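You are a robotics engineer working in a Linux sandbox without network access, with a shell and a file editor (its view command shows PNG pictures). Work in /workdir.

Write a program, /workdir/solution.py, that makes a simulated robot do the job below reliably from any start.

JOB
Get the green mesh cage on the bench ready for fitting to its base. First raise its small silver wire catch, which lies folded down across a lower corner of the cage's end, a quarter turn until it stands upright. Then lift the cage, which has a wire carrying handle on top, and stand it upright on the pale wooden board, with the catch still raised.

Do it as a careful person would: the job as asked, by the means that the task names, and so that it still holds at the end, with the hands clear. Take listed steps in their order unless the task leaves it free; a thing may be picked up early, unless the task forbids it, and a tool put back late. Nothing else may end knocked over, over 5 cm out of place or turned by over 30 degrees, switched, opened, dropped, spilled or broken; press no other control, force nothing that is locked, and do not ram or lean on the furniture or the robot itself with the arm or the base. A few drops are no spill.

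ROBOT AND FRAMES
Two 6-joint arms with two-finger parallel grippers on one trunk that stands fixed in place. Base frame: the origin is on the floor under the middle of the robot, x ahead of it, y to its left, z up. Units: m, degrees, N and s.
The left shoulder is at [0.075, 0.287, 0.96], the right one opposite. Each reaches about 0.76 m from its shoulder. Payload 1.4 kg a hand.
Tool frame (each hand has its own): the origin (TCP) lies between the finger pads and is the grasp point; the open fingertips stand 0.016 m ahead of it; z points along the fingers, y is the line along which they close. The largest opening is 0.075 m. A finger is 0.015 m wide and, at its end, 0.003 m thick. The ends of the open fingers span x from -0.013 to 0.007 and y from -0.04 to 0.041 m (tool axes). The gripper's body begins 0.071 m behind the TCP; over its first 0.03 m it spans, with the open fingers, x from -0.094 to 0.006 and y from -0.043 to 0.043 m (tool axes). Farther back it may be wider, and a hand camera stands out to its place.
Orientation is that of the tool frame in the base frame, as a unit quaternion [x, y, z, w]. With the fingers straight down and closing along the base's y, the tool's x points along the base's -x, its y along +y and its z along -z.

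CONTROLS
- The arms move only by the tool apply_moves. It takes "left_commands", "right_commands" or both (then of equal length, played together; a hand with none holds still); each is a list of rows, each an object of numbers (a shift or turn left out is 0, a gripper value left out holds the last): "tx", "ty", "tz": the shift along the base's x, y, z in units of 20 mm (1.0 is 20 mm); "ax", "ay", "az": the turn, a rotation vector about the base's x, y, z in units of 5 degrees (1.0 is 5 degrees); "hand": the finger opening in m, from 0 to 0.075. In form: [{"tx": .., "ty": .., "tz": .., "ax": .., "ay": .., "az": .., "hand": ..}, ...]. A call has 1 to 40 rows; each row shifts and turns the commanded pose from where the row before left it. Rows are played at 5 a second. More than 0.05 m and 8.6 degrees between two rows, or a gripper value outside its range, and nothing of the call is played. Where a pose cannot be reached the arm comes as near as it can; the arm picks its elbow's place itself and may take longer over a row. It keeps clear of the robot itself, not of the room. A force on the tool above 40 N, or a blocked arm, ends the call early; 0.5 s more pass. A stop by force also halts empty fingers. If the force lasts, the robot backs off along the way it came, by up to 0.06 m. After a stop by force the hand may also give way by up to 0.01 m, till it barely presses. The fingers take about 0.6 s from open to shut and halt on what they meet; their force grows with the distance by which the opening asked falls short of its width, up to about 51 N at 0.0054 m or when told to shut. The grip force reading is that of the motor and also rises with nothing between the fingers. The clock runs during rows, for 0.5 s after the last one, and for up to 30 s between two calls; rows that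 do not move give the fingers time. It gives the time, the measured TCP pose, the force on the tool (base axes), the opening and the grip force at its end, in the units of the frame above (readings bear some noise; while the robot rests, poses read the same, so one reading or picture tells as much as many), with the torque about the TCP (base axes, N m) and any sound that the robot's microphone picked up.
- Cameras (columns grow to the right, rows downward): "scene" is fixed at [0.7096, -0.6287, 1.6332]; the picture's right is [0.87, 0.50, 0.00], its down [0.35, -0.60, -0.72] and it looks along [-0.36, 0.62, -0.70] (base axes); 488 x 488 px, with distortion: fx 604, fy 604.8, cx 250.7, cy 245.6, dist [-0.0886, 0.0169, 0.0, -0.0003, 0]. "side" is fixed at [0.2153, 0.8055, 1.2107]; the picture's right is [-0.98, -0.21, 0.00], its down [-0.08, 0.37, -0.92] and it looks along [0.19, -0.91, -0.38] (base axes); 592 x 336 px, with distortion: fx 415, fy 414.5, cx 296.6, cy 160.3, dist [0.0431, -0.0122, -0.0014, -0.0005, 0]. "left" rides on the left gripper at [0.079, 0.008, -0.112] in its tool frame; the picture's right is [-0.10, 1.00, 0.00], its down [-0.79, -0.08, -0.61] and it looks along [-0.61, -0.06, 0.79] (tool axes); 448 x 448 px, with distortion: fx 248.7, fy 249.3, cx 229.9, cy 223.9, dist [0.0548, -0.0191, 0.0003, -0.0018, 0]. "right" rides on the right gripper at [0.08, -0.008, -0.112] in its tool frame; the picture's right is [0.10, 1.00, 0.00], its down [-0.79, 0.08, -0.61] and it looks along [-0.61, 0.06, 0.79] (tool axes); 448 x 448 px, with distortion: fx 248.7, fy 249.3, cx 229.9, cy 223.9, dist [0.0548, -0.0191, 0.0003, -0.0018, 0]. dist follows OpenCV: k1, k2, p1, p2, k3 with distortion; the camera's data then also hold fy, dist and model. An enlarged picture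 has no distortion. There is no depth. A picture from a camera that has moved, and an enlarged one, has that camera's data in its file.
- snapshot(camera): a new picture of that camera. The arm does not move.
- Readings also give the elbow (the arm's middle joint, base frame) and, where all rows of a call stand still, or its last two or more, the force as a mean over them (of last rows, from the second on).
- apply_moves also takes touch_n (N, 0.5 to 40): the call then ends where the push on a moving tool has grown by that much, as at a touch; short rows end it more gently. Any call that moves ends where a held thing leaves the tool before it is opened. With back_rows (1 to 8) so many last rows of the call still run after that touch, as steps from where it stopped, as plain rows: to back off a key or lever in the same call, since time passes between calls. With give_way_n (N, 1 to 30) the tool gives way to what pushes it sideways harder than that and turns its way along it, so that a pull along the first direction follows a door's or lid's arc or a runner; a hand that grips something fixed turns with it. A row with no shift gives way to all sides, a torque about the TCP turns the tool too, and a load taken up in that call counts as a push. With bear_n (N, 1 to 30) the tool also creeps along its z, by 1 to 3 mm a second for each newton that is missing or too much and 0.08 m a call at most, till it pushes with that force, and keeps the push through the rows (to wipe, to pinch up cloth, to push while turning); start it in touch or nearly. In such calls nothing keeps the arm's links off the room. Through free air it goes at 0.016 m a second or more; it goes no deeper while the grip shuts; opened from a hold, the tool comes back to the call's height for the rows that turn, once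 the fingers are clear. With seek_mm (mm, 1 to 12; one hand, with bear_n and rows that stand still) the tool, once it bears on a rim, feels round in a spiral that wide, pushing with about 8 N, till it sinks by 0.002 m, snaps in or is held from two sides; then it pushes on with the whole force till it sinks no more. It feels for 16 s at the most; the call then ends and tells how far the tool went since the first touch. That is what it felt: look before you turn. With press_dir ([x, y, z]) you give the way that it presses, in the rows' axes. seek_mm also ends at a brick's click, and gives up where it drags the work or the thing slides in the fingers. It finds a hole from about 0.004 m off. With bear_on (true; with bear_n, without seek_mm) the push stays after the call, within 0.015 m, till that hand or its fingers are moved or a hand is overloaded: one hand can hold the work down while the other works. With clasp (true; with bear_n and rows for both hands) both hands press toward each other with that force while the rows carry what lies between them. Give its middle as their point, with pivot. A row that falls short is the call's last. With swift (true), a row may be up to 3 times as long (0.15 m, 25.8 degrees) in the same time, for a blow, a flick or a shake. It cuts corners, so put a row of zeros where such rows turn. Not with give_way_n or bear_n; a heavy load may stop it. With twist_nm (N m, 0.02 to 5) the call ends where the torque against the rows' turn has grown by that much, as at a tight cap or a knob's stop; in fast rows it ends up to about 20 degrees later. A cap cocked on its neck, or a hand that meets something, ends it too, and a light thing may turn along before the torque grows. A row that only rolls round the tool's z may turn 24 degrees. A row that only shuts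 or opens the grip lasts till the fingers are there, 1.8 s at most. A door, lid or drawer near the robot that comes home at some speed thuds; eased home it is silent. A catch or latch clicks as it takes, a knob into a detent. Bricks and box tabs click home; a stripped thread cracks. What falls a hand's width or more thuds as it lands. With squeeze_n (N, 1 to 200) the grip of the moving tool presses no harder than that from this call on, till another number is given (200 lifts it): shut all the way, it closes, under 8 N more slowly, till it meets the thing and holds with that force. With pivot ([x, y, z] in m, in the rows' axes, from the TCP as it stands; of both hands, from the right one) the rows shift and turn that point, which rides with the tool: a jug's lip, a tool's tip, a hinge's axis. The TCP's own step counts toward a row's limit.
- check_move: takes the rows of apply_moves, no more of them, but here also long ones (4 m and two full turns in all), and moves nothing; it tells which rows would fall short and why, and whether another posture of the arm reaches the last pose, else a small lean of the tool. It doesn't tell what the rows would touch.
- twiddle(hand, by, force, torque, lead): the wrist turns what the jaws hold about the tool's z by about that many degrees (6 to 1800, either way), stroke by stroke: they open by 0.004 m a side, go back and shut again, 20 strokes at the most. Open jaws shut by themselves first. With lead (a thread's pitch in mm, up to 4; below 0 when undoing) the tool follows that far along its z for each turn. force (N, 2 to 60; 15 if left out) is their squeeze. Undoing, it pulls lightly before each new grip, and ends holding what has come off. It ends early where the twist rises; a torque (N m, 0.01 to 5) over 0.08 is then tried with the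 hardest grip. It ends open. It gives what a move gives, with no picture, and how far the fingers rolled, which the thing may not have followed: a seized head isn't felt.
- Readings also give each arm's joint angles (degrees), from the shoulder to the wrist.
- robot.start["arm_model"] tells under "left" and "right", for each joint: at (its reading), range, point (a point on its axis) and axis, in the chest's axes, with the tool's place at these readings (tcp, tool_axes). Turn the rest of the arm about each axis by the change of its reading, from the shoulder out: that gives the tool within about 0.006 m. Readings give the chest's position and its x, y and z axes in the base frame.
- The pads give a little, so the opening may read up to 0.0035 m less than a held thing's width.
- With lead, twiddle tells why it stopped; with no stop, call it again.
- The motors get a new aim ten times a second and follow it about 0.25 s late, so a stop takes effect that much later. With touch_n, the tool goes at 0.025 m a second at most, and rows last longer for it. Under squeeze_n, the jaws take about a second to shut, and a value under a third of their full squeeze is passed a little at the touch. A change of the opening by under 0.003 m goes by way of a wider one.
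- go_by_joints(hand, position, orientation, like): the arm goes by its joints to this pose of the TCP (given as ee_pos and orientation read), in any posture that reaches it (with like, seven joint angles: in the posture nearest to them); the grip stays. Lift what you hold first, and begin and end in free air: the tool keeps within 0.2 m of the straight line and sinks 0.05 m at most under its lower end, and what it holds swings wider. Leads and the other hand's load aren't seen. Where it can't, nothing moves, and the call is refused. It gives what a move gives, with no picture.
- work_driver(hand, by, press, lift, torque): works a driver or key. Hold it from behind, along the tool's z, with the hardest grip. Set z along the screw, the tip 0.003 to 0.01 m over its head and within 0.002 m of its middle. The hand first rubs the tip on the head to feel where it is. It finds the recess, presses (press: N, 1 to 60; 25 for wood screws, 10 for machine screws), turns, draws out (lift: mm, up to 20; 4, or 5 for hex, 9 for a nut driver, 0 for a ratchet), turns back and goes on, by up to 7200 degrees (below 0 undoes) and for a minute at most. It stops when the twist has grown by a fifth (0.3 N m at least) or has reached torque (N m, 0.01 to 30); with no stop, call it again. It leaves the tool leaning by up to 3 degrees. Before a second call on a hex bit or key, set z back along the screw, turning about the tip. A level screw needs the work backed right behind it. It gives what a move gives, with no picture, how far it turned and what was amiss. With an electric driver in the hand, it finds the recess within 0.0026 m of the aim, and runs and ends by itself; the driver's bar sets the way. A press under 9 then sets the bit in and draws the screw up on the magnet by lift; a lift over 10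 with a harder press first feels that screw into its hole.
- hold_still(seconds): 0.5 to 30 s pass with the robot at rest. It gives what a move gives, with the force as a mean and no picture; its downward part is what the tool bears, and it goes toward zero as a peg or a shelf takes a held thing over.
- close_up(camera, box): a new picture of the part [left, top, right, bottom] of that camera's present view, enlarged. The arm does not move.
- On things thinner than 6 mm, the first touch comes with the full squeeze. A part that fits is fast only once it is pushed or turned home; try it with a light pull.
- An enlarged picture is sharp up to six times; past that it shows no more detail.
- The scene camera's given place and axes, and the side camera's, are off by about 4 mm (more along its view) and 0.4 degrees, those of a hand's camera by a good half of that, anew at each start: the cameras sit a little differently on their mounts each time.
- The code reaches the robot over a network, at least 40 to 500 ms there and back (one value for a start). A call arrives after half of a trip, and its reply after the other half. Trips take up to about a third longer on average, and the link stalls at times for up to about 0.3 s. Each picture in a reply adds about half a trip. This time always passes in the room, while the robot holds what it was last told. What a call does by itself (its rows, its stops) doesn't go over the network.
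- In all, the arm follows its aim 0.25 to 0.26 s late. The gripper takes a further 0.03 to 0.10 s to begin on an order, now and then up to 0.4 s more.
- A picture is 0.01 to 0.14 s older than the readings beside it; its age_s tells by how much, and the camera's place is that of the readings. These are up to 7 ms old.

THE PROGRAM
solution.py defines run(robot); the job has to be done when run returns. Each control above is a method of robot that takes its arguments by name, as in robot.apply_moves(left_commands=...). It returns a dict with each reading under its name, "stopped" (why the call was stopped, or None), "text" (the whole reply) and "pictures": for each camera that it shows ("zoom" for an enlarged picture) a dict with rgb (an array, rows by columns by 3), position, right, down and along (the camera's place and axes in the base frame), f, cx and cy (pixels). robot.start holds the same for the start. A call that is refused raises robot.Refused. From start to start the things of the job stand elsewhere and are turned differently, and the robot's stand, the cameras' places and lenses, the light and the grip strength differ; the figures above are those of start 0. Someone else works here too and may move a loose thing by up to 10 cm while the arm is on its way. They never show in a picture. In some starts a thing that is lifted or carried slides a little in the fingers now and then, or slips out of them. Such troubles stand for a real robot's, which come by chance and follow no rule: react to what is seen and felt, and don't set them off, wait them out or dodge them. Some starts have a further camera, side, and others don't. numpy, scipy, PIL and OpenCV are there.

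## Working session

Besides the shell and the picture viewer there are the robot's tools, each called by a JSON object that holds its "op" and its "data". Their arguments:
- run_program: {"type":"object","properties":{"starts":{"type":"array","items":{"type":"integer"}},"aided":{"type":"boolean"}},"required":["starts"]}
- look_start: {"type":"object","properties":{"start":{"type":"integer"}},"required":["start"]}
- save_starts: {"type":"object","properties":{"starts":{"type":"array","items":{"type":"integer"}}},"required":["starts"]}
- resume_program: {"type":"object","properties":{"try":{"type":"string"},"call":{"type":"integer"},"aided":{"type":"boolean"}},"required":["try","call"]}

Start 0 reads:
time_s: 0.0
left_ee_pos: [0.2613, 0.0755, 1.0168]
left_orientation: [0.002, 1.0, -0.005, 0.0]
left_force: [0.0, 1.2, -0.4]
left_moment: [0.03, 0.0, 0.01]
left_opening: 0.0749
left_grip_force: 0.0
left_joint angles: [42.2, 13.6, 0.0, 80.9, 85.2, 89.6, 42.0]
left_elbow: [0.1209, 0.245, 1.2171]
right_ee_pos: [0.2371, -0.4903, 1.0156]
right_orientation: [0.0, 1.0, -0.004, 0.001]
right_force: [0.9, 0.3, -0.3]
right_moment: [0.01, 0.04, 0.0]
right_opening: 0.0749
right_grip_force: 0.1
right_joint angles: [-40.5, 4.4, 0.0, 92.0, 83.3, 90.3, -40.6]
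right_elbow: [0.0901, -0.3261, 1.2228]
chest position: [-0.0, -0.0001, 0.9602]
chest axes: [[1.0, -0.0002, 0.0], [0.0002, 1.0, 0.0], [0.0, 0.0, 1.0]]
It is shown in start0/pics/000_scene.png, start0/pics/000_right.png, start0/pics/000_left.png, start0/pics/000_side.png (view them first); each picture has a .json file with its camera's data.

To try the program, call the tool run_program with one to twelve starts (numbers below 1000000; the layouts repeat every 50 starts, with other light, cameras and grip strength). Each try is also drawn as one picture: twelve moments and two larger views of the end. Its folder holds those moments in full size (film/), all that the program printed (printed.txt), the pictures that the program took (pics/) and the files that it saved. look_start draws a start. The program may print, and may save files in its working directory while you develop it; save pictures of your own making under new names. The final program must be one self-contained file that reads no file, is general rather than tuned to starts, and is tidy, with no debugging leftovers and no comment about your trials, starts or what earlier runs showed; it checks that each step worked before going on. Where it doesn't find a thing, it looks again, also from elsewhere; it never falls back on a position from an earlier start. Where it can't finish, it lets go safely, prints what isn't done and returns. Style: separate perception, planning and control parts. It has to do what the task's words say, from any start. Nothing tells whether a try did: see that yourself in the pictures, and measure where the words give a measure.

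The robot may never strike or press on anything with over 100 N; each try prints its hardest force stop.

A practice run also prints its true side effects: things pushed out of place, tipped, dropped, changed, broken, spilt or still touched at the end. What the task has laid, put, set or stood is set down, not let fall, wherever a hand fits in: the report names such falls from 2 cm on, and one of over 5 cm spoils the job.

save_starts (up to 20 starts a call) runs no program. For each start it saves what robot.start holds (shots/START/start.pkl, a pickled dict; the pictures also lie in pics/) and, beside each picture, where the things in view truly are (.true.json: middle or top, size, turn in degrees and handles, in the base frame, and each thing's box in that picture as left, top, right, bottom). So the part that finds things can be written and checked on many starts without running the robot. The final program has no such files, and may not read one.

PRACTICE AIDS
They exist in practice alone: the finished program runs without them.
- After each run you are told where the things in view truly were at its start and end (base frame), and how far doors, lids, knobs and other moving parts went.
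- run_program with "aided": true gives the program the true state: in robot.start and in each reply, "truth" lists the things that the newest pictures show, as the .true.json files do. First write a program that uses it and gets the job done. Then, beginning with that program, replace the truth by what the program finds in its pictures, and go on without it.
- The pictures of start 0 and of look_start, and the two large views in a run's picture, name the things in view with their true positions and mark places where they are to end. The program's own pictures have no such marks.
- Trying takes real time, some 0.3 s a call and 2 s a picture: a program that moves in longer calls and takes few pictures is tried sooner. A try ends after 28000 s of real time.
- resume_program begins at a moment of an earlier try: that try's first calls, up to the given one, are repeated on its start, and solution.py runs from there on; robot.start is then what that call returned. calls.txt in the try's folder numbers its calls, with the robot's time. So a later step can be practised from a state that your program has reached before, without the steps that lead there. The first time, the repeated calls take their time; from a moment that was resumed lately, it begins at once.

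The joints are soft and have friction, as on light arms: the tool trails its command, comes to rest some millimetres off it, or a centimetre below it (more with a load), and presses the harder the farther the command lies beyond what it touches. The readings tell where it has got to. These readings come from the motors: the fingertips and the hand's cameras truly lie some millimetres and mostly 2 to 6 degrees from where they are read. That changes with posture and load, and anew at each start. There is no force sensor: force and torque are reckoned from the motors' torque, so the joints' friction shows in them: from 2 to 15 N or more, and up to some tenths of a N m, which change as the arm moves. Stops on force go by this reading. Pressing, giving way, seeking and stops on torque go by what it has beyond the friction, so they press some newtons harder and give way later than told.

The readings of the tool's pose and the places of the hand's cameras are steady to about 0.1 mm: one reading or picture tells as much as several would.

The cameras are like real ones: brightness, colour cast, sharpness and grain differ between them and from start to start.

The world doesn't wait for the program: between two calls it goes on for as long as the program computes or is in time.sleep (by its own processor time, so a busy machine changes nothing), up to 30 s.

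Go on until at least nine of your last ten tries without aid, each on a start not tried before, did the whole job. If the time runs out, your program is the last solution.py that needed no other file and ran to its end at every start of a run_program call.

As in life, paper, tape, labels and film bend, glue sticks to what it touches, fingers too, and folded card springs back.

```bash
cd /workdir && ls -laR . | head -50 && cat start0/pics/*.json && nproc && free -g && python3 -V
```

```text
.:
total 16
drwxr-xr-x  4 agent agent 4096 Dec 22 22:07 .
drwxr-xr-x 22 root  root  4096 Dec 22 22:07 ..
drwxr-xr-x  2 agent agent 4096 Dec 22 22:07 pics
drwxr-xr-x  3 agent agent 4096 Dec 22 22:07 start0

./pics:
total 8
drwxr-xr-x 2 agent agent 4096 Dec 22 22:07 .
drwxr-xr-x 4 agent agent 4096 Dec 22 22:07 ..

./start0:
total 12
drwxr-xr-x 3 agent agent 4096 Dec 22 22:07 .
drwxr-xr-x 4 agent agent 4096 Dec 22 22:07 ..
drwxr-xr-x 2 agent agent 4096 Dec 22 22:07 pics

./start0/pics:
total 1172
drwxr-xr-x 2 agent agent   4096 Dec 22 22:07 .
drwxr-xr-x 3 agent agent   4096 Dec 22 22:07 ..
-rw-r--r-- 1 agent agent    279 Jan  1  1970 000_left.json
-rw-r--r-- 1 agent agent 257749 Jan  1  1970 000_left.png
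-rw-r--r-- 1 agent agent    278 Jan  1  1970 000_right.json
-rw-r--r-- 1 agent agent 272179 Jan  1  1970 000_right.png
-rw-r--r-- 1 agent agent    274 Jan  1  1970 000_scene.json
-rw-r--r-- 1 agent agent 326655 Jan  1  1970 000_scene.png
-rw-r--r-- 1 agent agent    275 Jan  1  1970 000_side.json
-rw-r--r-- 1 agent agent 311409 Jan  1  1970 000_side.png
{"position": [0.1815, 0.0848, 1.1294], "right": [0.1014, 0.9948, -0.0106], "down": [0.7875, -0.0737, 0.6119], "along": [0.6079, -0.0704, -0.7909], "f": 248.7, "cx": 229.9, "cy": 223.9, "fy": 249.3, "dist": [0.0548, -0.0191, 0.0003, -0.0018, 0], "model": "radial", "age_s": 0.038}{"position": [0.1565, -0.4977, 1.1263], "right": [-0.0977, 0.9952, -0.0093], "down": [0.7865, 0.0829, 0.612], "along": [0.6099, 0.0525, -0.7907], "f": 248.7, "cx": 229.9, "cy": 223.9, "fy": 249.3, "dist": [0.0548, -0.0191, 0.0003, -0.0018, 0], "model": "radial", "age_s": 0.033}{"position": [0.7096, -0.6287, 1.6332], "right": [0.8674, 0.4976, 0.0], "down": [0.3464, -0.6039, -0.7179], "along": [-0.3572, 0.6227, -0.6962], "f": 604.0, "cx": 250.7, "cy": 245.6, "fy": 604.8, "dist": [-0.0886, 0.0169, 0.0, -0.0003, 0], "model": "radial", "age_s": 0.107}{"position": [0.2153, 0.8055, 1.2107], "right": [-0.9784, -0.2065, 0.0], "down": [-0.0785, 0.372, -0.9249], "along": [0.191, -0.905, -0.3802], "f": 415.0, "cx": 296.6, "cy": 160.3, "fy": 414.5, "dist": [0.0431, -0.0122, -0.0014, -0.0005, 0], "model": "radial", "age_s": 0.12}2
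               total        used        free      shared  buff/cache   available
Mem:               3           0           3           0           0           3
Swap:              0           0           0
Python 3.13.15
```

View /workdir/start0/pics/000_scene.png

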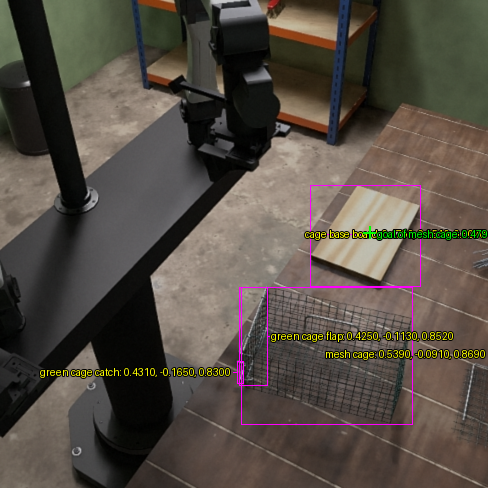

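View /workdir/start0/pics/000_right.png

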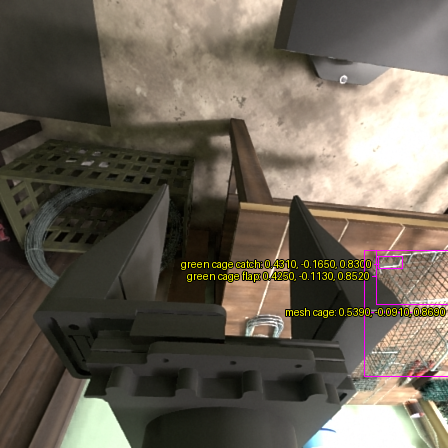

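View /workdir/start0/pics/000_left.png

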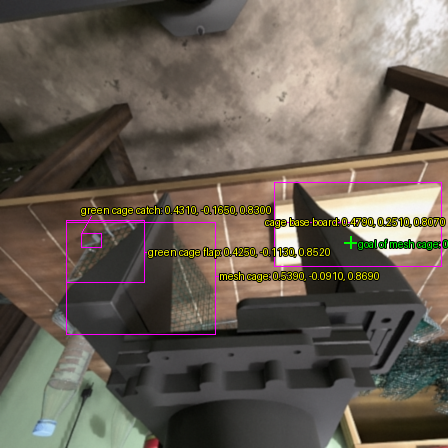

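View /workdir/start0/pics/000_side.png

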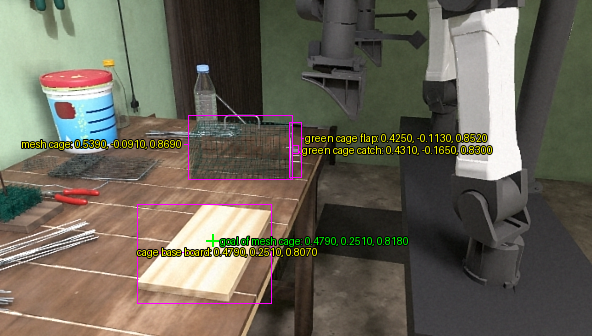

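{"op": "save_starts", "data": {"starts": [0,1,2,3,4,5,6,7,8,9,10,11,12,13,14,15,16,17,18,19]}}

```text
shots/0: start.pkl, pics/000_scene.true.json, pics/000_right.true.json, pics/000_left.true.json, pics/000_side.true.json
shots/1: start.pkl, pics/000_scene.true.json, pics/000_right.true.json, pics/000_left.true.json, pics/000_side.true.json
shots/2: start.pkl, pics/000_scene.true.json, pics/000_right.true.json, pics/000_left.true.json, pics/000_side.true.json
shots/3: start.pkl, pics/000_scene.true.json, pics/000_right.true.json, pics/000_left.true.json, pics/000_side.true.json
shots/4: start.pkl, pics/000_scene.true.json, pics/000_right.true.json, pics/000_left.true.json, pics/000_side.true.json
shots/5: start.pkl, pics/000_scene.true.json, pics/000_right.true.json, pics/000_left.true.json, pics/000_side.true.json
shots/6: start.pkl, pics/000_scene.true.json, pics/000_right.true.json, pics/000_left.true.json, pics/000_side.true.json
shots/7: start.pkl, pics/000_scene.true.json, pics/000_right.true.json, pics/000_left.true.json, pics/000_side.true.json
shots/8: start.pkl, pics/000_scene.true.json, pics/000_right.true.json, pics/000_left.true.json, pics/000_side.true.json
shots/9: start.pkl, pics/000_scene.true.json, pics/000_right.true.json, pics/000_left.true.json, pics/000_side.true.json
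shots/10: start.pkl, pics/000_scene.true.json, pics/000_right.true.json, pics/000_left.true.json, pics/000_side.true.json
shots/11: start.pkl, pics/000_scene.true.json, pics/000_right.true.json, pics/000_left.true.json, pics/000_side.true.json
shots/12: start.pkl, pics/000_scene.true.json, pics/000_right.true.json, pics/000_left.true.json, pics/000_side.true.json
shots/13: start.pkl, pics/000_scene.true.json, pics/000_right.true.json, pics/000_left.true.json, pics/000_side.true.json
shots/14: start.pkl, pics/000_scene.true.json, pics/000_right.true.json, pics/000_left.true.json, pics/000_side.true.json
shots/15: start.pkl, pics/000_scene.true.json, pics/000_right.true.json, pics/000_left.true.json, pics/000_side.true.json
shots/16: start.pkl, pics/000_scene.true.json, pics/000_right.true.json, pics/000_left.true.json, pics/000_side.true.json
shots/17: start.pkl, pics/000_scene.true.json, pics/000_right.true.json, pics/000_left.true.json, pics/000_side.true.json
shots/18: start.pkl, pics/000_scene.true.json, pics/000_right.true.json, pics/000_left.true.json, pics/000_side.true.json
shots/19: start.pkl, pics/000_scene.true.json, pics/000_right.true.json, pics/000_left.true.json, pics/000_side.true.json
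```

```bash
cd /workdir && ls shots/0 shots/0/pics; cat shots/0/pics/000_scene.true.json; echo; python3 -c "
import pickle
d=pickle.load(open('shots/0/start.pkl','rb'))
for k,v in d.items():
    if k=='pictures':
        for c,p in v.items():
            print(c,{a:(b if a!='rgb' else b.shape) for a,b in p.items()})
    else: print(k,v)
"; pip list 2>/dev/null
```

```text
shots/0:
pics
start.pkl

shots/0/pics:
000_left.json
000_left.png
000_left.true.json
000_right.json
000_right.png
000_right.true.json
000_scene.json
000_scene.png
000_scene.true.json
000_side.json
000_side.png
000_side.true.json
{"time_s": 0.0, "things": [{"name": "green cage catch", "centre": [0.431, -0.165, 0.83], "moves": "turns", "axis": [0.97, 0.22, 0.0], "pivot": [0.437, -0.181, 0.83], "now": -0.0, "shut_open": [0.0, 90.0], "box": [237, 361, 243, 383]}, {"name": "mesh cage", "centre": [0.539, -0.091, 0.869], "size": [0.136, 0.235, 0.137], "yaw": -77.0, "tilt": 0, "foot_top_z": [0.8, 0.937], "handles": [[0.54, -0.087, 0.935]], "box": [241, 287, 412, 424]}, {"name": "cage base board", "centre": [0.479, 0.251, 0.807], "size": [0.24, 0.14, 0.015], "yaw": -89.0, "tilt": 0, "foot_top_z": [0.8, 0.815], "box": [310, 185, 420, 286]}, {"name": "green cage flap", "centre": [0.425, -0.113, 0.852], "handles": [[0.404, -0.118, 0.825]], "moves": "turns", "axis": [-0.22, 0.97, 0.0], "pivot": [0.426, -0.113, 0.902], "now": -0.0, "shut_open": [0.0, 230.0], "box": [239, 287, 267, 385]}]}
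stopped None
text time_s: 0.0
left_ee_pos: [0.2613, 0.0755, 1.0168]
left_orientation: [0.002, 1.0, -0.005, 0.0]
left_force: [0.0, 1.2, -0.4]
left_moment: [0.03, 0.0, 0.01]
left_opening: 0.0749
left_grip_force: 0.0
left_joint angles: [42.2, 13.6, 0.0, 80.9, 85.2, 89.6, 42.0]
left_elbow: [0.1209, 0.245, 1.2171]
right_ee_pos: [0.2371, -0.4903, 1.0156]
right_orientation: [0.0, 1.0, -0.004, 0.001]
right_force: [0.9, 0.3, -0.3]
right_moment: [0.01, 0.04, 0.0]
right_opening: 0.0749
right_grip_force: 0.1
right_joint angles: [-40.5, 4.4, 0.0, 92.0, 83.3, 90.3, -40.6]
right_elbow: [0.0901, -0.3261, 1.2228]
chest position: [-0.0, -0.0001, 0.9602]
chest axes: [[1.0, -0.0002, 0.0], [0.0002, 1.0, 0.0], [0.0, 0.0, 1.0]]
time_s 0.0
left_ee_pos [0.2613, 0.0755, 1.0168]
left_orientation [0.002, 1.0, -0.005, 0.0]
left_force [0.0, 1.2, -0.4]
left_moment [0.03, 0.0, 0.01]
left_opening 0.0749
left_grip_force 0.0
left_joint angles [42.2, 13.6, 0.0, 80.9, 85.2, 89.6, 42.0]
left_elbow [0.1209, 0.245, 1.2171]
right_ee_pos [0.2371, -0.4903, 1.0156]
right_orientation [0.0, 1.0, -0.004, 0.001]
right_force [0.9, 0.3, -0.3]
right_moment [0.01, 0.04, 0.0]
right_opening 0.0749
right_grip_force 0.1
right_joint angles [-40.5, 4.4, 0.0, 92.0, 83.3, 90.3, -40.6]
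right_elbow [0.0901, -0.3261, 1.2228]
chest position [-0.0, -0.0001, 0.9602]
chest axes [[1.0, -0.0002, 0.0], [0.0002, 1.0, 0.0], [0.0, 0.0, 1.0]]
scene {'position': array([ 0.7096, -0.6287,  1.6332]), 'right': array([0.8674, 0.4976, 0.    ]), 'down': array([ 0.3464, -0.6039, -0.7179]), 'along': array([-0.3572,  0.6227, -0.6962]), 'f': 604.0, 'cx': 250.7, 'cy': 245.6, 'fy': 604.8, 'dist': array([-0.0886,  0.0169,  0.    , -0.0003,  0.    ]), 'model': 'radial', 'age_s': 0.107, 'rgb': (488, 488, 3)}
right {'position': array([ 0.1565, -0.4977,  1.1263]), 'right': array([-0.0977,  0.9952, -0.0093]), 'down': array([0.7865, 0.0829, 0.612 ]), 'along': array([ 0.6099,  0.0525, -0.7907]), 'f': 248.7, 'cx': 229.9, 'cy': 223.9, 'fy': 249.3, 'dist': array([ 0.0548, -0.0191,  0.0003, -0.0018,  0.    ]), 'model': 'radial', 'age_s': 0.033, 'rgb': (448, 448, 3)}
left {'position': array([0.1815, 0.0848, 1.1294]), 'right': array([ 0.1014,  0.9948, -0.0106]), 'down': array([ 0.7875, -0.0737,  0.6119]), 'along': array([ 0.6079, -0.0704, -0.7909]), 'f': 248.7, 'cx': 229.9, 'cy': 223.9, 'fy': 249.3, 'dist': array([ 0.0548, -0.0191,  0.0003, -0.0018,  0.    ]), 'model': 'radial', 'age_s': 0.038, 'rgb': (448, 448, 3)}
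side {'position': array([0.2153, 0.8055, 1.2107]), 'right': array([-0.9784, -0.2065,  0.    ]), 'down': array([-0.0785,  0.372 , -0.9249]), 'along': array([ 0.191 , -0.905 , -0.3802]), 'f': 415.0, 'cx': 296.6, 'cy': 160.3, 'fy': 414.5, 'dist': array([ 0.0431, -0.0122, -0.0014, -0.0005,  0.    ]), 'model': 'radial', 'age_s': 0.12, 'rgb': (336, 592, 3)}
arm_model {'left': {'at': [42.24, 13.63, 0.0, 80.86, 85.17, 89.56, 42.02], 'range': [[-148.0, 173.0], [-88.0, 118.0], [0.0, 0.0], [2.0, 175.0], [-88.0, 88.0], [2.0, 178.0], [-118.0, 118.0]], 'point': [[0.06, 0.3, -0.0409], [0.0748, 0.2865, 0.0], [0.0748, 0.2865, 0.0], [0.1208, 0.2447, 0.2566], [0.3051, 0.0774, 0.2972], [0.3347, 0.0505, 0.2234], [0.3055, 0.0767, 0.1879]], 'axis': [[0.0, 0.0, -1.0], [0.6723, 0.7403, 0.0], [0.0, 0.0, 0.0], [0.6723, 0.7403, 0.0], [0.6723, 0.7403, 0.0], [0.7403, -0.6723, 0.006], [0.0007, 0.0097, 1.0]], 'slides': [False, False, False, False, False, False, False], 'tcp': [0.2614, 0.0756, 0.0569], 'tool_axes': [[-1.0, 0.004, 0.0006], [0.004, 0.9999, -0.0097], [-0.0007, -0.0097, -1.0]]}, 'right': {'at': [-40.54, 4.37, 0.0, 91.95, 83.29, 90.32, -40.55], 'range': [[-148.0, 173.0], [-88.0, 118.0], [0.0, 0.0], [2.0, 175.0], [-88.0, 88.0], [2.0, 178.0], [-118.0, 118.0]], 'point': [[0.06, -0.3, -0.0409], [0.0752, -0.313, 0.0], [0.0752, -0.313, 0.0], [0.0905, -0.3261, 0.2632], [0.2806, -0.4887, 0.2959], [0.311, -0.5147, 0.2221], [0.281, -0.4893, 0.1866]], 'axis': [[0.0, 0.0, 1.0], [0.65, 0.7599, 0.0], [0.0, 0.0, 0.0], [0.65, 0.7599, 0.0], [0.65, 0.7599, 0.0], [-0.7599, 0.65, -0.0067], [0.0014, -0.0086, -1.0]], 'slides': [False, False, False, False, False, False, False], 'tcp': [0.2372, -0.4904, 0.0555], 'tool_axes': [[-1.0, -0.0001, -0.0014], [-0.0001, 1.0, -0.0086], [0.0014, -0.0086, -1.0]]}}
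```

```bash
cd /workdir && python3 -c "
import pickle,json,glob,numpy as np
from PIL import Image
for s in range(20):
    d=pickle.load(open(f'shots/{s}/start.pkl','rb'))
    T={}
    for f in glob.glob(f'shots/{s}/pics/*.true.json'):
        for t in json.load(open(f))['things']: T[t['name']]=t
    print(s, d['left_ee_pos'], d['right_ee_pos'], d['chest position'], d['pictures']['scene']['position'], d['pictures']['scene']['f'], d['pictures']['scene']['rgb'].shape, d['pictures'].get('side',{}).get('position'))
    for n,t in T.items(): print('   ',{k:v for k,v in t.items() if k not in('box','moves','tilt')})
for cam in ['scene','side']:
    ims=[Image.open(f'shots/{s}/pics/000_{cam}.png') for s in range(20)]
    w=max(i.size[0] for i in ims);h=max(i.size[1] for i in ims)
    for k in range(2):
        M=Image.new('RGB',(w*4,h*3))
        for i,im in enumerate(ims[k*12:k*12+12]): M.paste(im,((i%4)*w,(i//4)*h))
        M.save(f'pics/m_{cam}{k}.png')
"; python3 -c "
import importlib.metadata as m
print([(d.name,d.version) for d in m.distributions()])"; which gcc g++ cc
```

```text
0 [0.2613, 0.0755, 1.0168] [0.2371, -0.4903, 1.0156] [-0.0, -0.0001, 0.9602] [ 0.7096 -0.6287  1.6332] 604.0 (488, 488, 3) [0.2153 0.8055 1.2107]
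    {'name': 'green cage catch', 'centre': [0.431, -0.165, 0.83], 'axis': [0.97, 0.22, 0.0], 'pivot': [0.437, -0.181, 0.83], 'now': -0.0, 'shut_open': [0.0, 90.0]}
    {'name': 'mesh cage', 'centre': [0.539, -0.091, 0.869], 'size': [0.136, 0.235, 0.137], 'yaw': -77.0, 'foot_top_z': [0.8, 0.937], 'handles': [[0.54, -0.087, 0.935]]}
    {'name': 'cage base board', 'centre': [0.479, 0.251, 0.807], 'size': [0.24, 0.14, 0.015], 'yaw': -89.0, 'foot_top_z': [0.8, 0.815]}
    {'name': 'green cage flap', 'centre': [0.425, -0.113, 0.852], 'handles': [[0.404, -0.118, 0.825]], 'axis': [-0.22, 0.97, 0.0], 'pivot': [0.426, -0.113, 0.902], 'now': -0.0, 'shut_open': [0.0, 230.0]}
1 [0.3062, 0.2982, 1.0157] [0.3003, -0.253, 1.0164] [-0.0, -0.0, 0.9601] [ 0.8559 -0.2357  1.5353] 518.9 (488, 488, 3) [ 0.6759 -0.9863  1.3545]
    {'name': 'green cage catch', 'centre': [0.444, -0.251, 0.83], 'axis': [0.16, 0.99, 0.0], 'pivot': [0.461, -0.251, 0.83], 'now': -0.0, 'shut_open': [0.0, 90.0]}
    {'name': 'mesh cage', 'centre': [0.415, -0.124, 0.869], 'size': [0.136, 0.235, 0.137], 'yaw': -9.0, 'foot_top_z': [0.8, 0.937], 'handles': [[0.412, -0.121, 0.935]]}
    {'name': 'cage base board', 'centre': [0.426, 0.234, 0.807], 'size': [0.24, 0.14, 0.015], 'yaw': -107.0, 'foot_top_z': [0.8, 0.815]}
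    {'name': 'green cage flap', 'centre': [0.394, -0.238, 0.852], 'handles': [[0.39, -0.259, 0.825]], 'axis': [-0.99, 0.16, 0.0], 'pivot': [0.394, -0.237, 0.902], 'now': -0.0, 'shut_open': [0.0, 230.0]}
    {'name': 'bottle cap', 'centre': [0.689, -0.331, 0.995], 'size': [0.033, 0.033, 0.013], 'yaw': -70.0, 'foot_top_z': [0.988, 1.001]}
    {'name': 'water bottle', 'centre': [0.689, -0.331, 0.899], 'size': [0.062, 0.062, 0.198], 'yaw': -70.0, 'foot_top_z': [0.8, 0.998]}
    {'name': 'wire frame', 'centre': [0.725, -0.328, 0.807], 'size': [0.122, 0.26, 0.003], 'yaw': -84.0, 'foot_top_z': [0.805, 0.808]}
2 [0.2517, 0.1024, 1.0165] [0.3059, -0.132, 1.0164] [-0.0, -0.0, 0.9599] [ 0.9141 -0.1975  1.4243] 476.8 (488, 488, 3) [0.9138 0.6462 1.168 ]
    {'name': 'green cage catch', 'centre': [0.445, -0.167, 0.83], 'axis': [-0.05, 1.0, 0.0], 'pivot': [0.461, -0.164, 0.83], 'now': -0.0, 'shut_open': [0.0, 90.0]}
    {'name': 'mesh cage', 'centre': [0.391, -0.048, 0.869], 'size': [0.136, 0.235, 0.137], 'yaw': 3.0, 'foot_top_z': [0.8, 0.937], 'handles': [[0.387, -0.046, 0.935]]}
    {'name': 'cage base board', 'centre': [0.461, 0.305, 0.807], 'size': [0.24, 0.14, 0.015], 'yaw': 91.0, 'foot_top_z': [0.8, 0.815]}
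    {'name': 'green cage flap', 'centre': [0.392, -0.164, 0.852], 'handles': [[0.393, -0.185, 0.825]], 'axis': [-1.0, -0.05, 0.0], 'pivot': [0.392, -0.163, 0.902], 'now': -0.0, 'shut_open': [0.0, 230.0]}
    {'name': 'bottle cap', 'centre': [0.689, -0.281, 0.995], 'size': [0.033, 0.033, 0.013], 'yaw': -70.0, 'foot_top_z': [0.988, 1.001]}
    {'name': 'water bottle', 'centre': [0.689, -0.281, 0.899], 'size': [0.062, 0.062, 0.198], 'yaw': -70.0, 'foot_top_z': [0.8, 0.998]}
    {'name': 'wire frame', 'centre': [0.713, -0.277, 0.801], 'size': [0.136, 0.259, 0.003], 'yaw': -91.0, 'foot_top_z': [0.799, 0.802]}
3 [0.2518, 0.1076, 1.0161] [0.2493, -0.4738, 1.0137] [0.0003, -0.0001, 0.96] [ 0.8501 -0.7913  1.8678] 604.0 (488, 488, 3) [0.6507 0.7005 1.2678]
    {'name': 'green cage catch', 'centre': [0.593, -0.088, 0.83], 'axis': [-0.97, 0.23, 0.0], 'pivot': [0.594, -0.072, 0.83], 'now': -0.0, 'shut_open': [0.0, 90.0]}
    {'name': 'mesh cage', 'centre': [0.464, -0.108, 0.869], 'size': [0.136, 0.235, 0.137], 'yaw': 77.0, 'foot_top_z': [0.8, 0.937], 'handles': [[0.461, -0.111, 0.935]]}
    {'name': 'cage base board', 'centre': [0.357, 0.183, 0.807], 'size': [0.24, 0.14, 0.015], 'yaw': -81.0, 'foot_top_z': [0.8, 0.815]}
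    {'name': 'bottle cap', 'centre': [0.639, -0.331, 0.995], 'size': [0.033, 0.033, 0.013], 'yaw': -70.0, 'foot_top_z': [0.988, 1.001]}
    {'name': 'water bottle', 'centre': [0.639, -0.331, 0.899], 'size': [0.062, 0.062, 0.198], 'yaw': -70.0, 'foot_top_z': [0.8, 0.998]}
    {'name': 'green cage flap', 'centre': [0.576, -0.138, 0.852], 'handles': [[0.597, -0.142, 0.825]], 'axis': [-0.23, -0.97, 0.0], 'pivot': [0.575, -0.138, 0.902], 'now': -0.0, 'shut_open': [0.0, 230.0]}
4 [0.2648, 0.0635, 1.0173] [0.2985, -0.1469, 1.0162] [0.0, 0.0001, 0.96] [0.6079 0.5247 1.3834] 598.6 (488, 488, 3) [0.045  0.9984 1.3013]
    {'name': 'green cage catch', 'centre': [0.338, -0.043, 0.83], 'axis': [-0.05, -1.0, 0.0], 'pivot': [0.322, -0.045, 0.83], 'now': -0.0, 'shut_open': [0.0, 90.0]}
    {'name': 'mesh cage', 'centre': [0.38, -0.167, 0.869], 'size': [0.136, 0.235, 0.137], 'yaw': 177.0, 'foot_top_z': [0.8, 0.937], 'handles': [[0.384, -0.169, 0.935]]}
    {'name': 'cage base board', 'centre': [0.429, 0.096, 0.807], 'size': [0.24, 0.14, 0.015], 'yaw': -92.0, 'foot_top_z': [0.8, 0.815]}
    {'name': 'green cage flap', 'centre': [0.39, -0.051, 0.852], 'handles': [[0.391, -0.03, 0.825]], 'axis': [1.0, -0.05, 0.0], 'pivot': [0.39, -0.052, 0.902], 'now': -0.0, 'shut_open': [0.0, 230.0]}
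    {'name': 'bottle cap', 'centre': [0.689, -0.331, 0.995], 'size': [0.033, 0.033, 0.013], 'yaw': -70.0, 'foot_top_z': [0.988, 1.001]}
5 [0.2621, 0.0735, 1.017] [0.2312, -0.4947, 1.015] [0.0001, -0.0001, 0.9601] [ 0.4865 -0.8828  1.4038] 604.0 (488, 488, 3) [0.2636 0.691  1.2121]
    {'name': 'green cage catch', 'centre': [0.415, -0.15, 0.83], 'axis': [0.98, 0.21, 0.0], 'pivot': [0.421, -0.165, 0.83], 'now': -0.0, 'shut_open': [0.0, 90.0]}
    {'name': 'mesh cage', 'centre': [0.524, -0.077, 0.869], 'size': [0.136, 0.235, 0.137], 'yaw': -78.0, 'foot_top_z': [0.8, 0.937], 'handles': [[0.525, -0.073, 0.935]]}
    {'name': 'cage base board', 'centre': [0.449, 0.146, 0.807], 'size': [0.24, 0.14, 0.015], 'yaw': -168.0, 'foot_top_z': [0.8, 0.815]}
    {'name': 'green cage flap', 'centre': [0.41, -0.098, 0.852], 'handles': [[0.389, -0.102, 0.825]], 'axis': [-0.21, 0.98, 0.0], 'pivot': [0.41, -0.098, 0.902], 'now': -0.0, 'shut_open': [0.0, 230.0]}
6 [0.2514, 0.1069, 1.0162] [0.2581, -0.4645, 1.014] [0.0001, 0.0001, 0.96] [ 0.848  -0.6702  1.4112] 468.2 (488, 488, 3) [-0.0599  0.7067  1.2339]
    {'name': 'green cage catch', 'centre': [0.381, -0.093, 0.83], 'axis': [0.92, 0.39, 0.0], 'pivot': [0.39, -0.107, 0.83], 'now': -0.0, 'shut_open': [0.0, 90.0]}
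    {'name': 'mesh cage', 'centre': [0.474, -0.001, 0.869], 'size': [0.136, 0.235, 0.137], 'yaw': -67.0, 'foot_top_z': [0.8, 0.937], 'handles': [[0.475, 0.003, 0.935]]}
    {'name': 'cage base board', 'centre': [0.438, 0.248, 0.807], 'size': [0.24, 0.14, 0.015], 'yaw': -82.0, 'foot_top_z': [0.8, 0.815]}
    {'name': 'green cage flap', 'centre': [0.366, -0.043, 0.852], 'handles': [[0.346, -0.051, 0.825]], 'axis': [-0.39, 0.92, 0.0], 'pivot': [0.367, -0.042, 0.902], 'now': -0.0, 'shut_open': [0.0, 230.0]}
7 [0.2587, 0.0835, 1.0168] [0.2882, -0.1659, 1.016] [0.0001, -0.0001, 0.96] [0.5142 0.6264 1.3591] 561.7 (488, 488, 3) [ 0.749  -0.5645  1.264 ]
    {'name': 'green cage catch', 'centre': [0.633, -0.038, 0.83], 'axis': [-1.0, -0.05, 0.0], 'pivot': [0.63, -0.022, 0.83], 'now': -0.0, 'shut_open': [0.0, 90.0]}
    {'name': 'mesh cage', 'centre': [0.514, -0.092, 0.869], 'size': [0.136, 0.235, 0.137], 'yaw': 93.0, 'foot_top_z': [0.8, 0.937], 'handles': [[0.512, -0.096, 0.935]]}
    {'name': 'cage base board', 'centre': [0.522, 0.125, 0.807], 'size': [0.24, 0.14, 0.015], 'yaw': 7.0, 'foot_top_z': [0.8, 0.815]}
    {'name': 'green cage flap', 'centre': [0.63, -0.091, 0.852], 'handles': [[0.651, -0.09, 0.825]], 'axis': [0.05, -1.0, 0.0], 'pivot': [0.629, -0.091, 0.902], 'now': -0.0, 'shut_open': [0.0, 230.0]}
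8 [0.2628, 0.0679, 1.016] [0.2536, -0.099, 1.0166] [0.0001, -0.0001, 0.96] [ 0.3563 -0.5246  1.4327] 452.6 (488, 488, 3) [0.0113 1.4789 1.5787]
    {'name': 'green cage catch', 'centre': [0.319, -0.088, 0.83], 'axis': [1.0, 0.02, 0.0], 'pivot': [0.321, -0.104, 0.83], 'now': -0.0, 'shut_open': [0.0, 90.0]}
    {'name': 'mesh cage', 'centre': [0.439, -0.038, 0.869], 'size': [0.136, 0.235, 0.137], 'yaw': -89.0, 'foot_top_z': [0.8, 0.937], 'handles': [[0.441, -0.034, 0.935]]}
    {'name': 'cage base board', 'centre': [0.363, 0.195, 0.807], 'size': [0.24, 0.14, 0.015], 'yaw': 85.0, 'foot_top_z': [0.8, 0.815]}
    {'name': 'green cage flap', 'centre': [0.323, -0.036, 0.852], 'handles': [[0.302, -0.036, 0.825]], 'axis': [-0.02, 1.0, 0.0], 'pivot': [0.324, -0.036, 0.902], 'now': -0.0, 'shut_open': [0.0, 230.0]}
    {'name': 'bottle cap', 'centre': [0.639, -0.281, 0.995], 'size': [0.033, 0.033, 0.013], 'yaw': -70.0, 'foot_top_z': [0.988, 1.001]}
    {'name': 'water bottle', 'centre': [0.639, -0.281, 0.899], 'size': [0.062, 0.062, 0.198], 'yaw': -70.0, 'foot_top_z': [0.8, 0.998]}
9 [0.2699, 0.0502, 1.0168] [0.3081, -0.2822, 1.0159] [-0.0, -0.0001, 0.96] [ 0.6957 -0.5127  1.5272] 480.9 (488, 488, 3) [0.0346 0.6462 1.2848]
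    {'name': 'green cage catch', 'centre': [0.427, -0.194, 0.83], 'axis': [0.96, 0.28, 0.0], 'pivot': [0.434, -0.209, 0.83], 'now': -0.0, 'shut_open': [0.0, 90.0]}
    {'name': 'mesh cage', 'centre': [0.53, -0.114, 0.869], 'size': [0.136, 0.235, 0.137], 'yaw': -74.0, 'foot_top_z': [0.8, 0.937], 'handles': [[0.531, -0.11, 0.935]]}
    {'name': 'cage base board', 'centre': [0.411, 0.155, 0.807], 'size': [0.24, 0.14, 0.015], 'yaw': -120.0, 'foot_top_z': [0.8, 0.815]}
    {'name': 'green cage flap', 'centre': [0.418, -0.143, 0.852], 'handles': [[0.397, -0.149, 0.825]], 'axis': [-0.28, 0.96, 0.0], 'pivot': [0.418, -0.143, 0.902], 'now': -0.0, 'shut_open': [0.0, 230.0]}
    {'name': 'bottle cap', 'centre': [0.689, -0.331, 0.995], 'size': [0.033, 0.033, 0.013], 'yaw': -70.0, 'foot_top_z': [0.988, 1.001]}
    {'name': 'water bottle', 'centre': [0.689, -0.331, 0.899], 'size': [0.062, 0.062, 0.198], 'yaw': -70.0, 'foot_top_z': [0.8, 0.998]}
    {'name': 'wire frame', 'centre': [0.725, -0.328, 0.807], 'size': [0.122, 0.26, 0.003], 'yaw': -84.0, 'foot_top_z': [0.805, 0.808]}
10 [0.3066, 0.3, 1.017] [0.3018, -0.2546, 1.0162] [0.0, 0.0, 0.96] [0.8082 0.0866 1.5682] 497.1 (488, 488, 3) [ 0.8284 -0.5251  1.1591]
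    {'name': 'green cage catch', 'centre': [0.432, -0.224, 0.83], 'axis': [0.01, 1.0, 0.0], 'pivot': [0.448, -0.222, 0.83], 'now': -0.0, 'shut_open': [0.0, 90.0]}
    {'name': 'mesh cage', 'centre': [0.385, -0.102, 0.869], 'size': [0.136, 0.235, 0.137], 'yaw': -1.0, 'foot_top_z': [0.8, 0.937], 'handles': [[0.381, -0.1, 0.935]]}
    {'name': 'cage base board', 'centre': [0.449, 0.156, 0.807], 'size': [0.24, 0.14, 0.015], 'yaw': 92.0, 'foot_top_z': [0.8, 0.815]}
    {'name': 'green cage flap', 'centre': [0.38, -0.218, 0.852], 'handles': [[0.379, -0.239, 0.825]], 'axis': [-1.0, 0.01, 0.0], 'pivot': [0.38, -0.217, 0.902], 'now': -0.0, 'shut_open': [0.0, 230.0]}
    {'name': 'bottle cap', 'centre': [0.689, -0.331, 0.995], 'size': [0.033, 0.033, 0.013], 'yaw': -70.0, 'foot_top_z': [0.988, 1.001]}
    {'name': 'water bottle', 'centre': [0.689, -0.331, 0.899], 'size': [0.062, 0.062, 0.198], 'yaw': -70.0, 'foot_top_z': [0.8, 0.998]}
    {'name': 'wire frame', 'centre': [0.725, -0.328, 0.807], 'size': [0.122, 0.26, 0.003], 'yaw': -84.0, 'foot_top_z': [0.805, 0.808]}
11 [0.2591, 0.0875, 1.0163] [0.2571, -0.0921, 1.0167] [-0.0002, 0.0001, 0.9599] [ 0.5061 -0.4546  1.5123] 502.5 (488, 488, 3) [-0.0255  0.8604  1.2213]
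    {'name': 'green cage catch', 'centre': [0.363, -0.097, 0.83], 'axis': [0.94, 0.34, 0.0], 'pivot': [0.37, -0.111, 0.83], 'now': -0.0, 'shut_open': [0.0, 90.0]}
    {'name': 'mesh cage', 'centre': [0.46, -0.01, 0.869], 'size': [0.136, 0.235, 0.137], 'yaw': -70.0, 'foot_top_z': [0.8, 0.937], 'handles': [[0.461, -0.006, 0.935]]}
    {'name': 'cage base board', 'centre': [0.426, 0.318, 0.807], 'size': [0.24, 0.14, 0.015], 'yaw': 107.0, 'foot_top_z': [0.8, 0.815]}
    {'name': 'green cage flap', 'centre': [0.35, -0.046, 0.852], 'handles': [[0.33, -0.053, 0.825]], 'axis': [-0.34, 0.94, 0.0], 'pivot': [0.351, -0.046, 0.902], 'now': -0.0, 'shut_open': [0.0, 230.0]}
12 [0.2674, 0.0467, 1.018] [0.2764, -0.1873, 1.0163] [0.0002, 0.0001, 0.96] [ 0.567  -0.4249  1.5977] 524.0 (488, 488, 3) [0.8048 0.6127 1.2168]
    {'name': 'green cage catch', 'centre': [0.639, -0.173, 0.83], 'axis': [-0.46, 0.89, 0.0], 'pivot': [0.652, -0.164, 0.83], 'now': -0.0, 'shut_open': [0.0, 90.0]}
    {'name': 'mesh cage', 'centre': [0.54, -0.087, 0.869], 'size': [0.136, 0.235, 0.137], 'yaw': 27.0, 'foot_top_z': [0.8, 0.937], 'handles': [[0.536, -0.087, 0.935]]}
    {'name': 'cage base board', 'centre': [0.48, 0.14, 0.807], 'size': [0.24, 0.14, 0.015], 'yaw': 0.0, 'foot_top_z': [0.8, 0.815]}
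    {'name': 'green cage flap', 'centre': [0.59, -0.192, 0.852], 'handles': [[0.6, -0.211, 0.825]], 'axis': [-0.89, -0.46, 0.0], 'pivot': [0.59, -0.191, 0.902], 'now': -0.0, 'shut_open': [0.0, 230.0]}
    {'name': 'bottle cap', 'centre': [0.689, -0.331, 0.995], 'size': [0.033, 0.033, 0.013], 'yaw': -70.0, 'foot_top_z': [0.988, 1.001]}
13 [0.264, 0.0723, 1.0163] [0.2939, -0.1572, 1.0167] [-0.0001, 0.0001, 0.96] [0.8921 0.7511 1.6081] 604.0 (488, 488, 3) [0.01   0.6401 1.1046]
    {'name': 'green cage catch', 'centre': [0.348, -0.097, 0.83], 'axis': [0.74, -0.67, 0.0], 'pivot': [0.338, -0.111, 0.83], 'now': -0.0, 'shut_open': [0.0, 90.0]}
    {'name': 'mesh cage', 'centre': [0.47, -0.143, 0.869], 'size': [0.136, 0.235, 0.137], 'yaw': -132.0, 'foot_top_z': [0.8, 0.937], 'handles': [[0.474, -0.142, 0.935]]}
    {'name': 'cage base board', 'centre': [0.535, 0.102, 0.807], 'size': [0.24, 0.14, 0.015], 'yaw': 7.0, 'foot_top_z': [0.8, 0.815]}
    {'name': 'green cage flap', 'centre': [0.387, -0.063, 0.852], 'handles': [[0.371, -0.048, 0.825]], 'axis': [0.67, 0.74, 0.0], 'pivot': [0.387, -0.063, 0.902], 'now': -0.0, 'shut_open': [0.0, 230.0]}
14 [0.2662, 0.0565, 1.0162] [0.3169, -0.2342, 1.016] [-0.0, 0.0001, 0.9598] [ 0.6503 -0.8801  1.6749] 604.0 (488, 488, 3) [-0.0909  1.0139  1.2976]
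    {'name': 'green cage catch', 'centre': [0.301, -0.16, 0.83], 'axis': [0.96, -0.27, 0.0], 'pivot': [0.299, -0.177, 0.83], 'now': -0.0, 'shut_open': [0.0, 90.0]}
    {'name': 'mesh cage', 'centre': [0.431, -0.146, 0.869], 'size': [0.136, 0.235, 0.137], 'yaw': -106.0, 'foot_top_z': [0.8, 0.937], 'handles': [[0.434, -0.143, 0.935]]}
    {'name': 'cage base board', 'centre': [0.537, 0.157, 0.807], 'size': [0.24, 0.14, 0.015], 'yaw': -175.0, 'foot_top_z': [0.8, 0.815]}
    {'name': 'green cage flap', 'centre': [0.32, -0.112, 0.852], 'handles': [[0.3, -0.106, 0.825]], 'axis': [0.27, 0.96, 0.0], 'pivot': [0.321, -0.112, 0.902], 'now': -0.0, 'shut_open': [0.0, 230.0]}
    {'name': 'bottle cap', 'centre': [0.689, -0.281, 0.995], 'size': [0.033, 0.033, 0.013], 'yaw': -70.0, 'foot_top_z': [0.988, 1.001]}
    {'name': 'water bottle', 'centre': [0.689, -0.281, 0.899], 'size': [0.062, 0.062, 0.198], 'yaw': -70.0, 'foot_top_z': [0.8, 0.998]}
    {'name': 'wire frame', 'centre': [0.725, -0.278, 0.807], 'size': [0.122, 0.26, 0.003], 'yaw': -84.0, 'foot_top_z': [0.805, 0.808]}
15 [0.3061, 0.2982, 1.0155] [0.1945, -0.5234, 1.017] [0.0, -0.0001, 0.9602] [ 0.4361 -0.8032  1.5657] 557.8 (488, 488, 3) [-0.3571 -0.5686  1.2702]
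    {'name': 'green cage catch', 'centre': [0.544, -0.322, 0.83], 'axis': [-0.08, 1.0, 0.0], 'pivot': [0.56, -0.318, 0.83], 'now': -0.0, 'shut_open': [0.0, 90.0]}
    {'name': 'mesh cage', 'centre': [0.486, -0.205, 0.869], 'size': [0.136, 0.235, 0.137], 'yaw': 5.0, 'foot_top_z': [0.8, 0.937], 'handles': [[0.482, -0.203, 0.935]]}
    {'name': 'cage base board', 'centre': [0.431, 0.213, 0.807], 'size': [0.24, 0.14, 0.015], 'yaw': -86.0, 'foot_top_z': [0.8, 0.815]}
    {'name': 'green cage flap', 'centre': [0.491, -0.321, 0.852], 'handles': [[0.493, -0.342, 0.825]], 'axis': [-1.0, -0.08, 0.0], 'pivot': [0.491, -0.32, 0.902], 'now': -0.0, 'shut_open': [0.0, 230.0]}
16 [0.2681, 0.0535, 1.0169] [0.325, -0.2244, 1.0166] [0.0, 0.0001, 0.9602] [0.4756 0.5337 1.4835] 532.5 (488, 488, 3) [0.1343 1.0142 1.2016]
    {'name': 'green cage catch', 'centre': [0.41, -0.08, 0.83], 'axis': [0.42, -0.91, 0.0], 'pivot': [0.396, -0.089, 0.83], 'now': -0.0, 'shut_open': [0.0, 90.0]}
    {'name': 'mesh cage', 'centre': [0.505, -0.17, 0.869], 'size': [0.136, 0.235, 0.137], 'yaw': -155.0, 'foot_top_z': [0.8, 0.937], 'handles': [[0.509, -0.17, 0.935]]}
    {'name': 'cage base board', 'centre': [0.542, 0.101, 0.807], 'size': [0.24, 0.14, 0.015], 'yaw': -167.0, 'foot_top_z': [0.8, 0.815]}
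    {'name': 'green cage flap', 'centre': [0.459, -0.063, 0.852], 'handles': [[0.45, -0.044, 0.825]], 'axis': [0.91, 0.42, 0.0], 'pivot': [0.459, -0.064, 0.902], 'now': -0.0, 'shut_open': [0.0, 230.0]}
    {'name': 'bottle cap', 'centre': [0.739, -0.331, 0.995], 'size': [0.033, 0.033, 0.013], 'yaw': -70.0, 'foot_top_z': [0.988, 1.001]}
    {'name': 'water bottle', 'centre': [0.739, -0.331, 0.899], 'size': [0.062, 0.062, 0.198], 'yaw': -70.0, 'foot_top_z': [0.8, 0.998]}
17 [0.263, 0.0715, 1.0166] [0.2202, -0.5018, 1.0167] [-0.0001, -0.0, 0.9599] [ 0.7981 -0.6589  1.587 ] 604.0 (488, 488, 3) [ 0.1674 -0.9663  1.1133]
    {'name': 'green cage catch', 'centre': [0.452, -0.201, 0.83], 'axis': [0.83, 0.55, 0.0], 'pivot': [0.463, -0.213, 0.83], 'now': -0.0, 'shut_open': [0.0, 90.0]}
    {'name': 'mesh cage', 'centre': [0.526, -0.093, 0.869], 'size': [0.136, 0.235, 0.137], 'yaw': -56.0, 'foot_top_z': [0.8, 0.937], 'handles': [[0.526, -0.089, 0.935]]}
    {'name': 'cage base board', 'centre': [0.524, 0.147, 0.807], 'size': [0.24, 0.14, 0.015], 'yaw': -180.0, 'foot_top_z': [0.8, 0.815]}
    {'name': 'green cage flap', 'centre': [0.428, -0.154, 0.852], 'handles': [[0.41, -0.166, 0.825]], 'axis': [-0.55, 0.83, 0.0], 'pivot': [0.428, -0.154, 0.902], 'now': -0.0, 'shut_open': [0.0, 230.0]}
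18 [0.2608, 0.0762, 1.0167] [0.2963, -0.1516, 1.0164] [-0.0003, -0.0001, 0.9601] [0.809  0.8962 1.618 ] 604.0 (488, 488, 3) [0.0101 0.7199 1.1001]
    {'name': 'green cage catch', 'centre': [0.356, -0.052, 0.83], 'axis': [0.88, -0.48, 0.0], 'pivot': [0.35, -0.068, 0.83], 'now': -0.0, 'shut_open': [0.0, 90.0]}
    {'name': 'mesh cage', 'centre': [0.485, -0.067, 0.869], 'size': [0.136, 0.235, 0.137], 'yaw': -118.0, 'foot_top_z': [0.8, 0.937], 'handles': [[0.489, -0.065, 0.935]]}
    {'name': 'cage base board', 'centre': [0.57, 0.169, 0.807], 'size': [0.24, 0.14, 0.015], 'yaw': 171.0, 'foot_top_z': [0.8, 0.815]}
    {'name': 'green cage flap', 'centre': [0.385, -0.009, 0.852], 'handles': [[0.366, 0.001, 0.825]], 'axis': [0.48, 0.88, 0.0], 'pivot': [0.386, -0.009, 0.902], 'now': -0.0, 'shut_open': [0.0, 230.0]}
19 [0.3052, 0.2979, 1.0161] [0.3265, -0.2931, 1.0163] [-0.0001, -0.0, 0.9599] [ 0.8361 -0.752   1.6614] 604.0 (488, 488, 3) [ 0.168  -0.75    1.1892]
    {'name': 'green cage catch', 'centre': [0.299, -0.228, 0.83], 'axis': [1.0, -0.02, 0.0], 'pivot': [0.301, -0.245, 0.83], 'now': -0.0, 'shut_open': [0.0, 90.0]}
    {'name': 'mesh cage', 'centre': [0.421, -0.182, 0.869], 'size': [0.136, 0.235, 0.137], 'yaw': -91.0, 'foot_top_z': [0.8, 0.937], 'handles': [[0.423, -0.178, 0.935]]}
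    {'name': 'cage base board', 'centre': [0.425, 0.138, 0.807], 'size': [0.24, 0.14, 0.015], 'yaw': -164.0, 'foot_top_z': [0.8, 0.815]}
    {'name': 'green cage flap', 'centre': [0.305, -0.176, 0.852], 'handles': [[0.284, -0.176, 0.825]], 'axis': [0.02, 1.0, 0.0], 'pivot': [0.306, -0.176, 0.902], 'now': -0.0, 'shut_open': [0.0, 230.0]}
    {'name': 'bottle cap', 'centre': [0.689, -0.331, 0.995], 'size': [0.033, 0.033, 0.013], 'yaw': -70.0, 'foot_top_z': [0.988, 1.001]}
    {'name': 'water bottle', 'centre': [0.689, -0.331, 0.899], 'size': [0.062, 0.062, 0.198], 'yaw': -70.0, 'foot_top_z': [0.8, 0.998]}
    {'name': 'wire frame', 'centre': [0.725, -0.328, 0.807], 'size': [0.122, 0.26, 0.003], 'yaw': -84.0, 'foot_top_z': [0.805, 0.808]}
[('opencv-python-headless', '4.12.0.88'), ('PyOpenGL', '3.1.10'), ('scipy', '1.16.1'), ('pillow', '12.3.0'), ('fsspec', '2024.12.0'), ('numpy', '2.3.5'), ('absl-py', '2.2.2'), ('glfw', '2.10.0'), ('mujoco', '3.10.0'), ('etils', '1.12.0'), ('typing_extensions', '4.15.0'), ('importlib_resources', '6.4.4'), ('zipp', '3.21.0')]which: no gcc in (/usr/local/sbin:/usr/local/bin:/usr/sbin:/usr/bin:/sbin:/bin)
which: no g++ in (/usr/local/sbin:/usr/local/bin:/usr/sbin:/usr/bin:/sbin:/bin)
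which: no cc in (/usr/local/sbin:/usr/local/bin:/usr/sbin:/usr/bin:/sbin:/bin)
```

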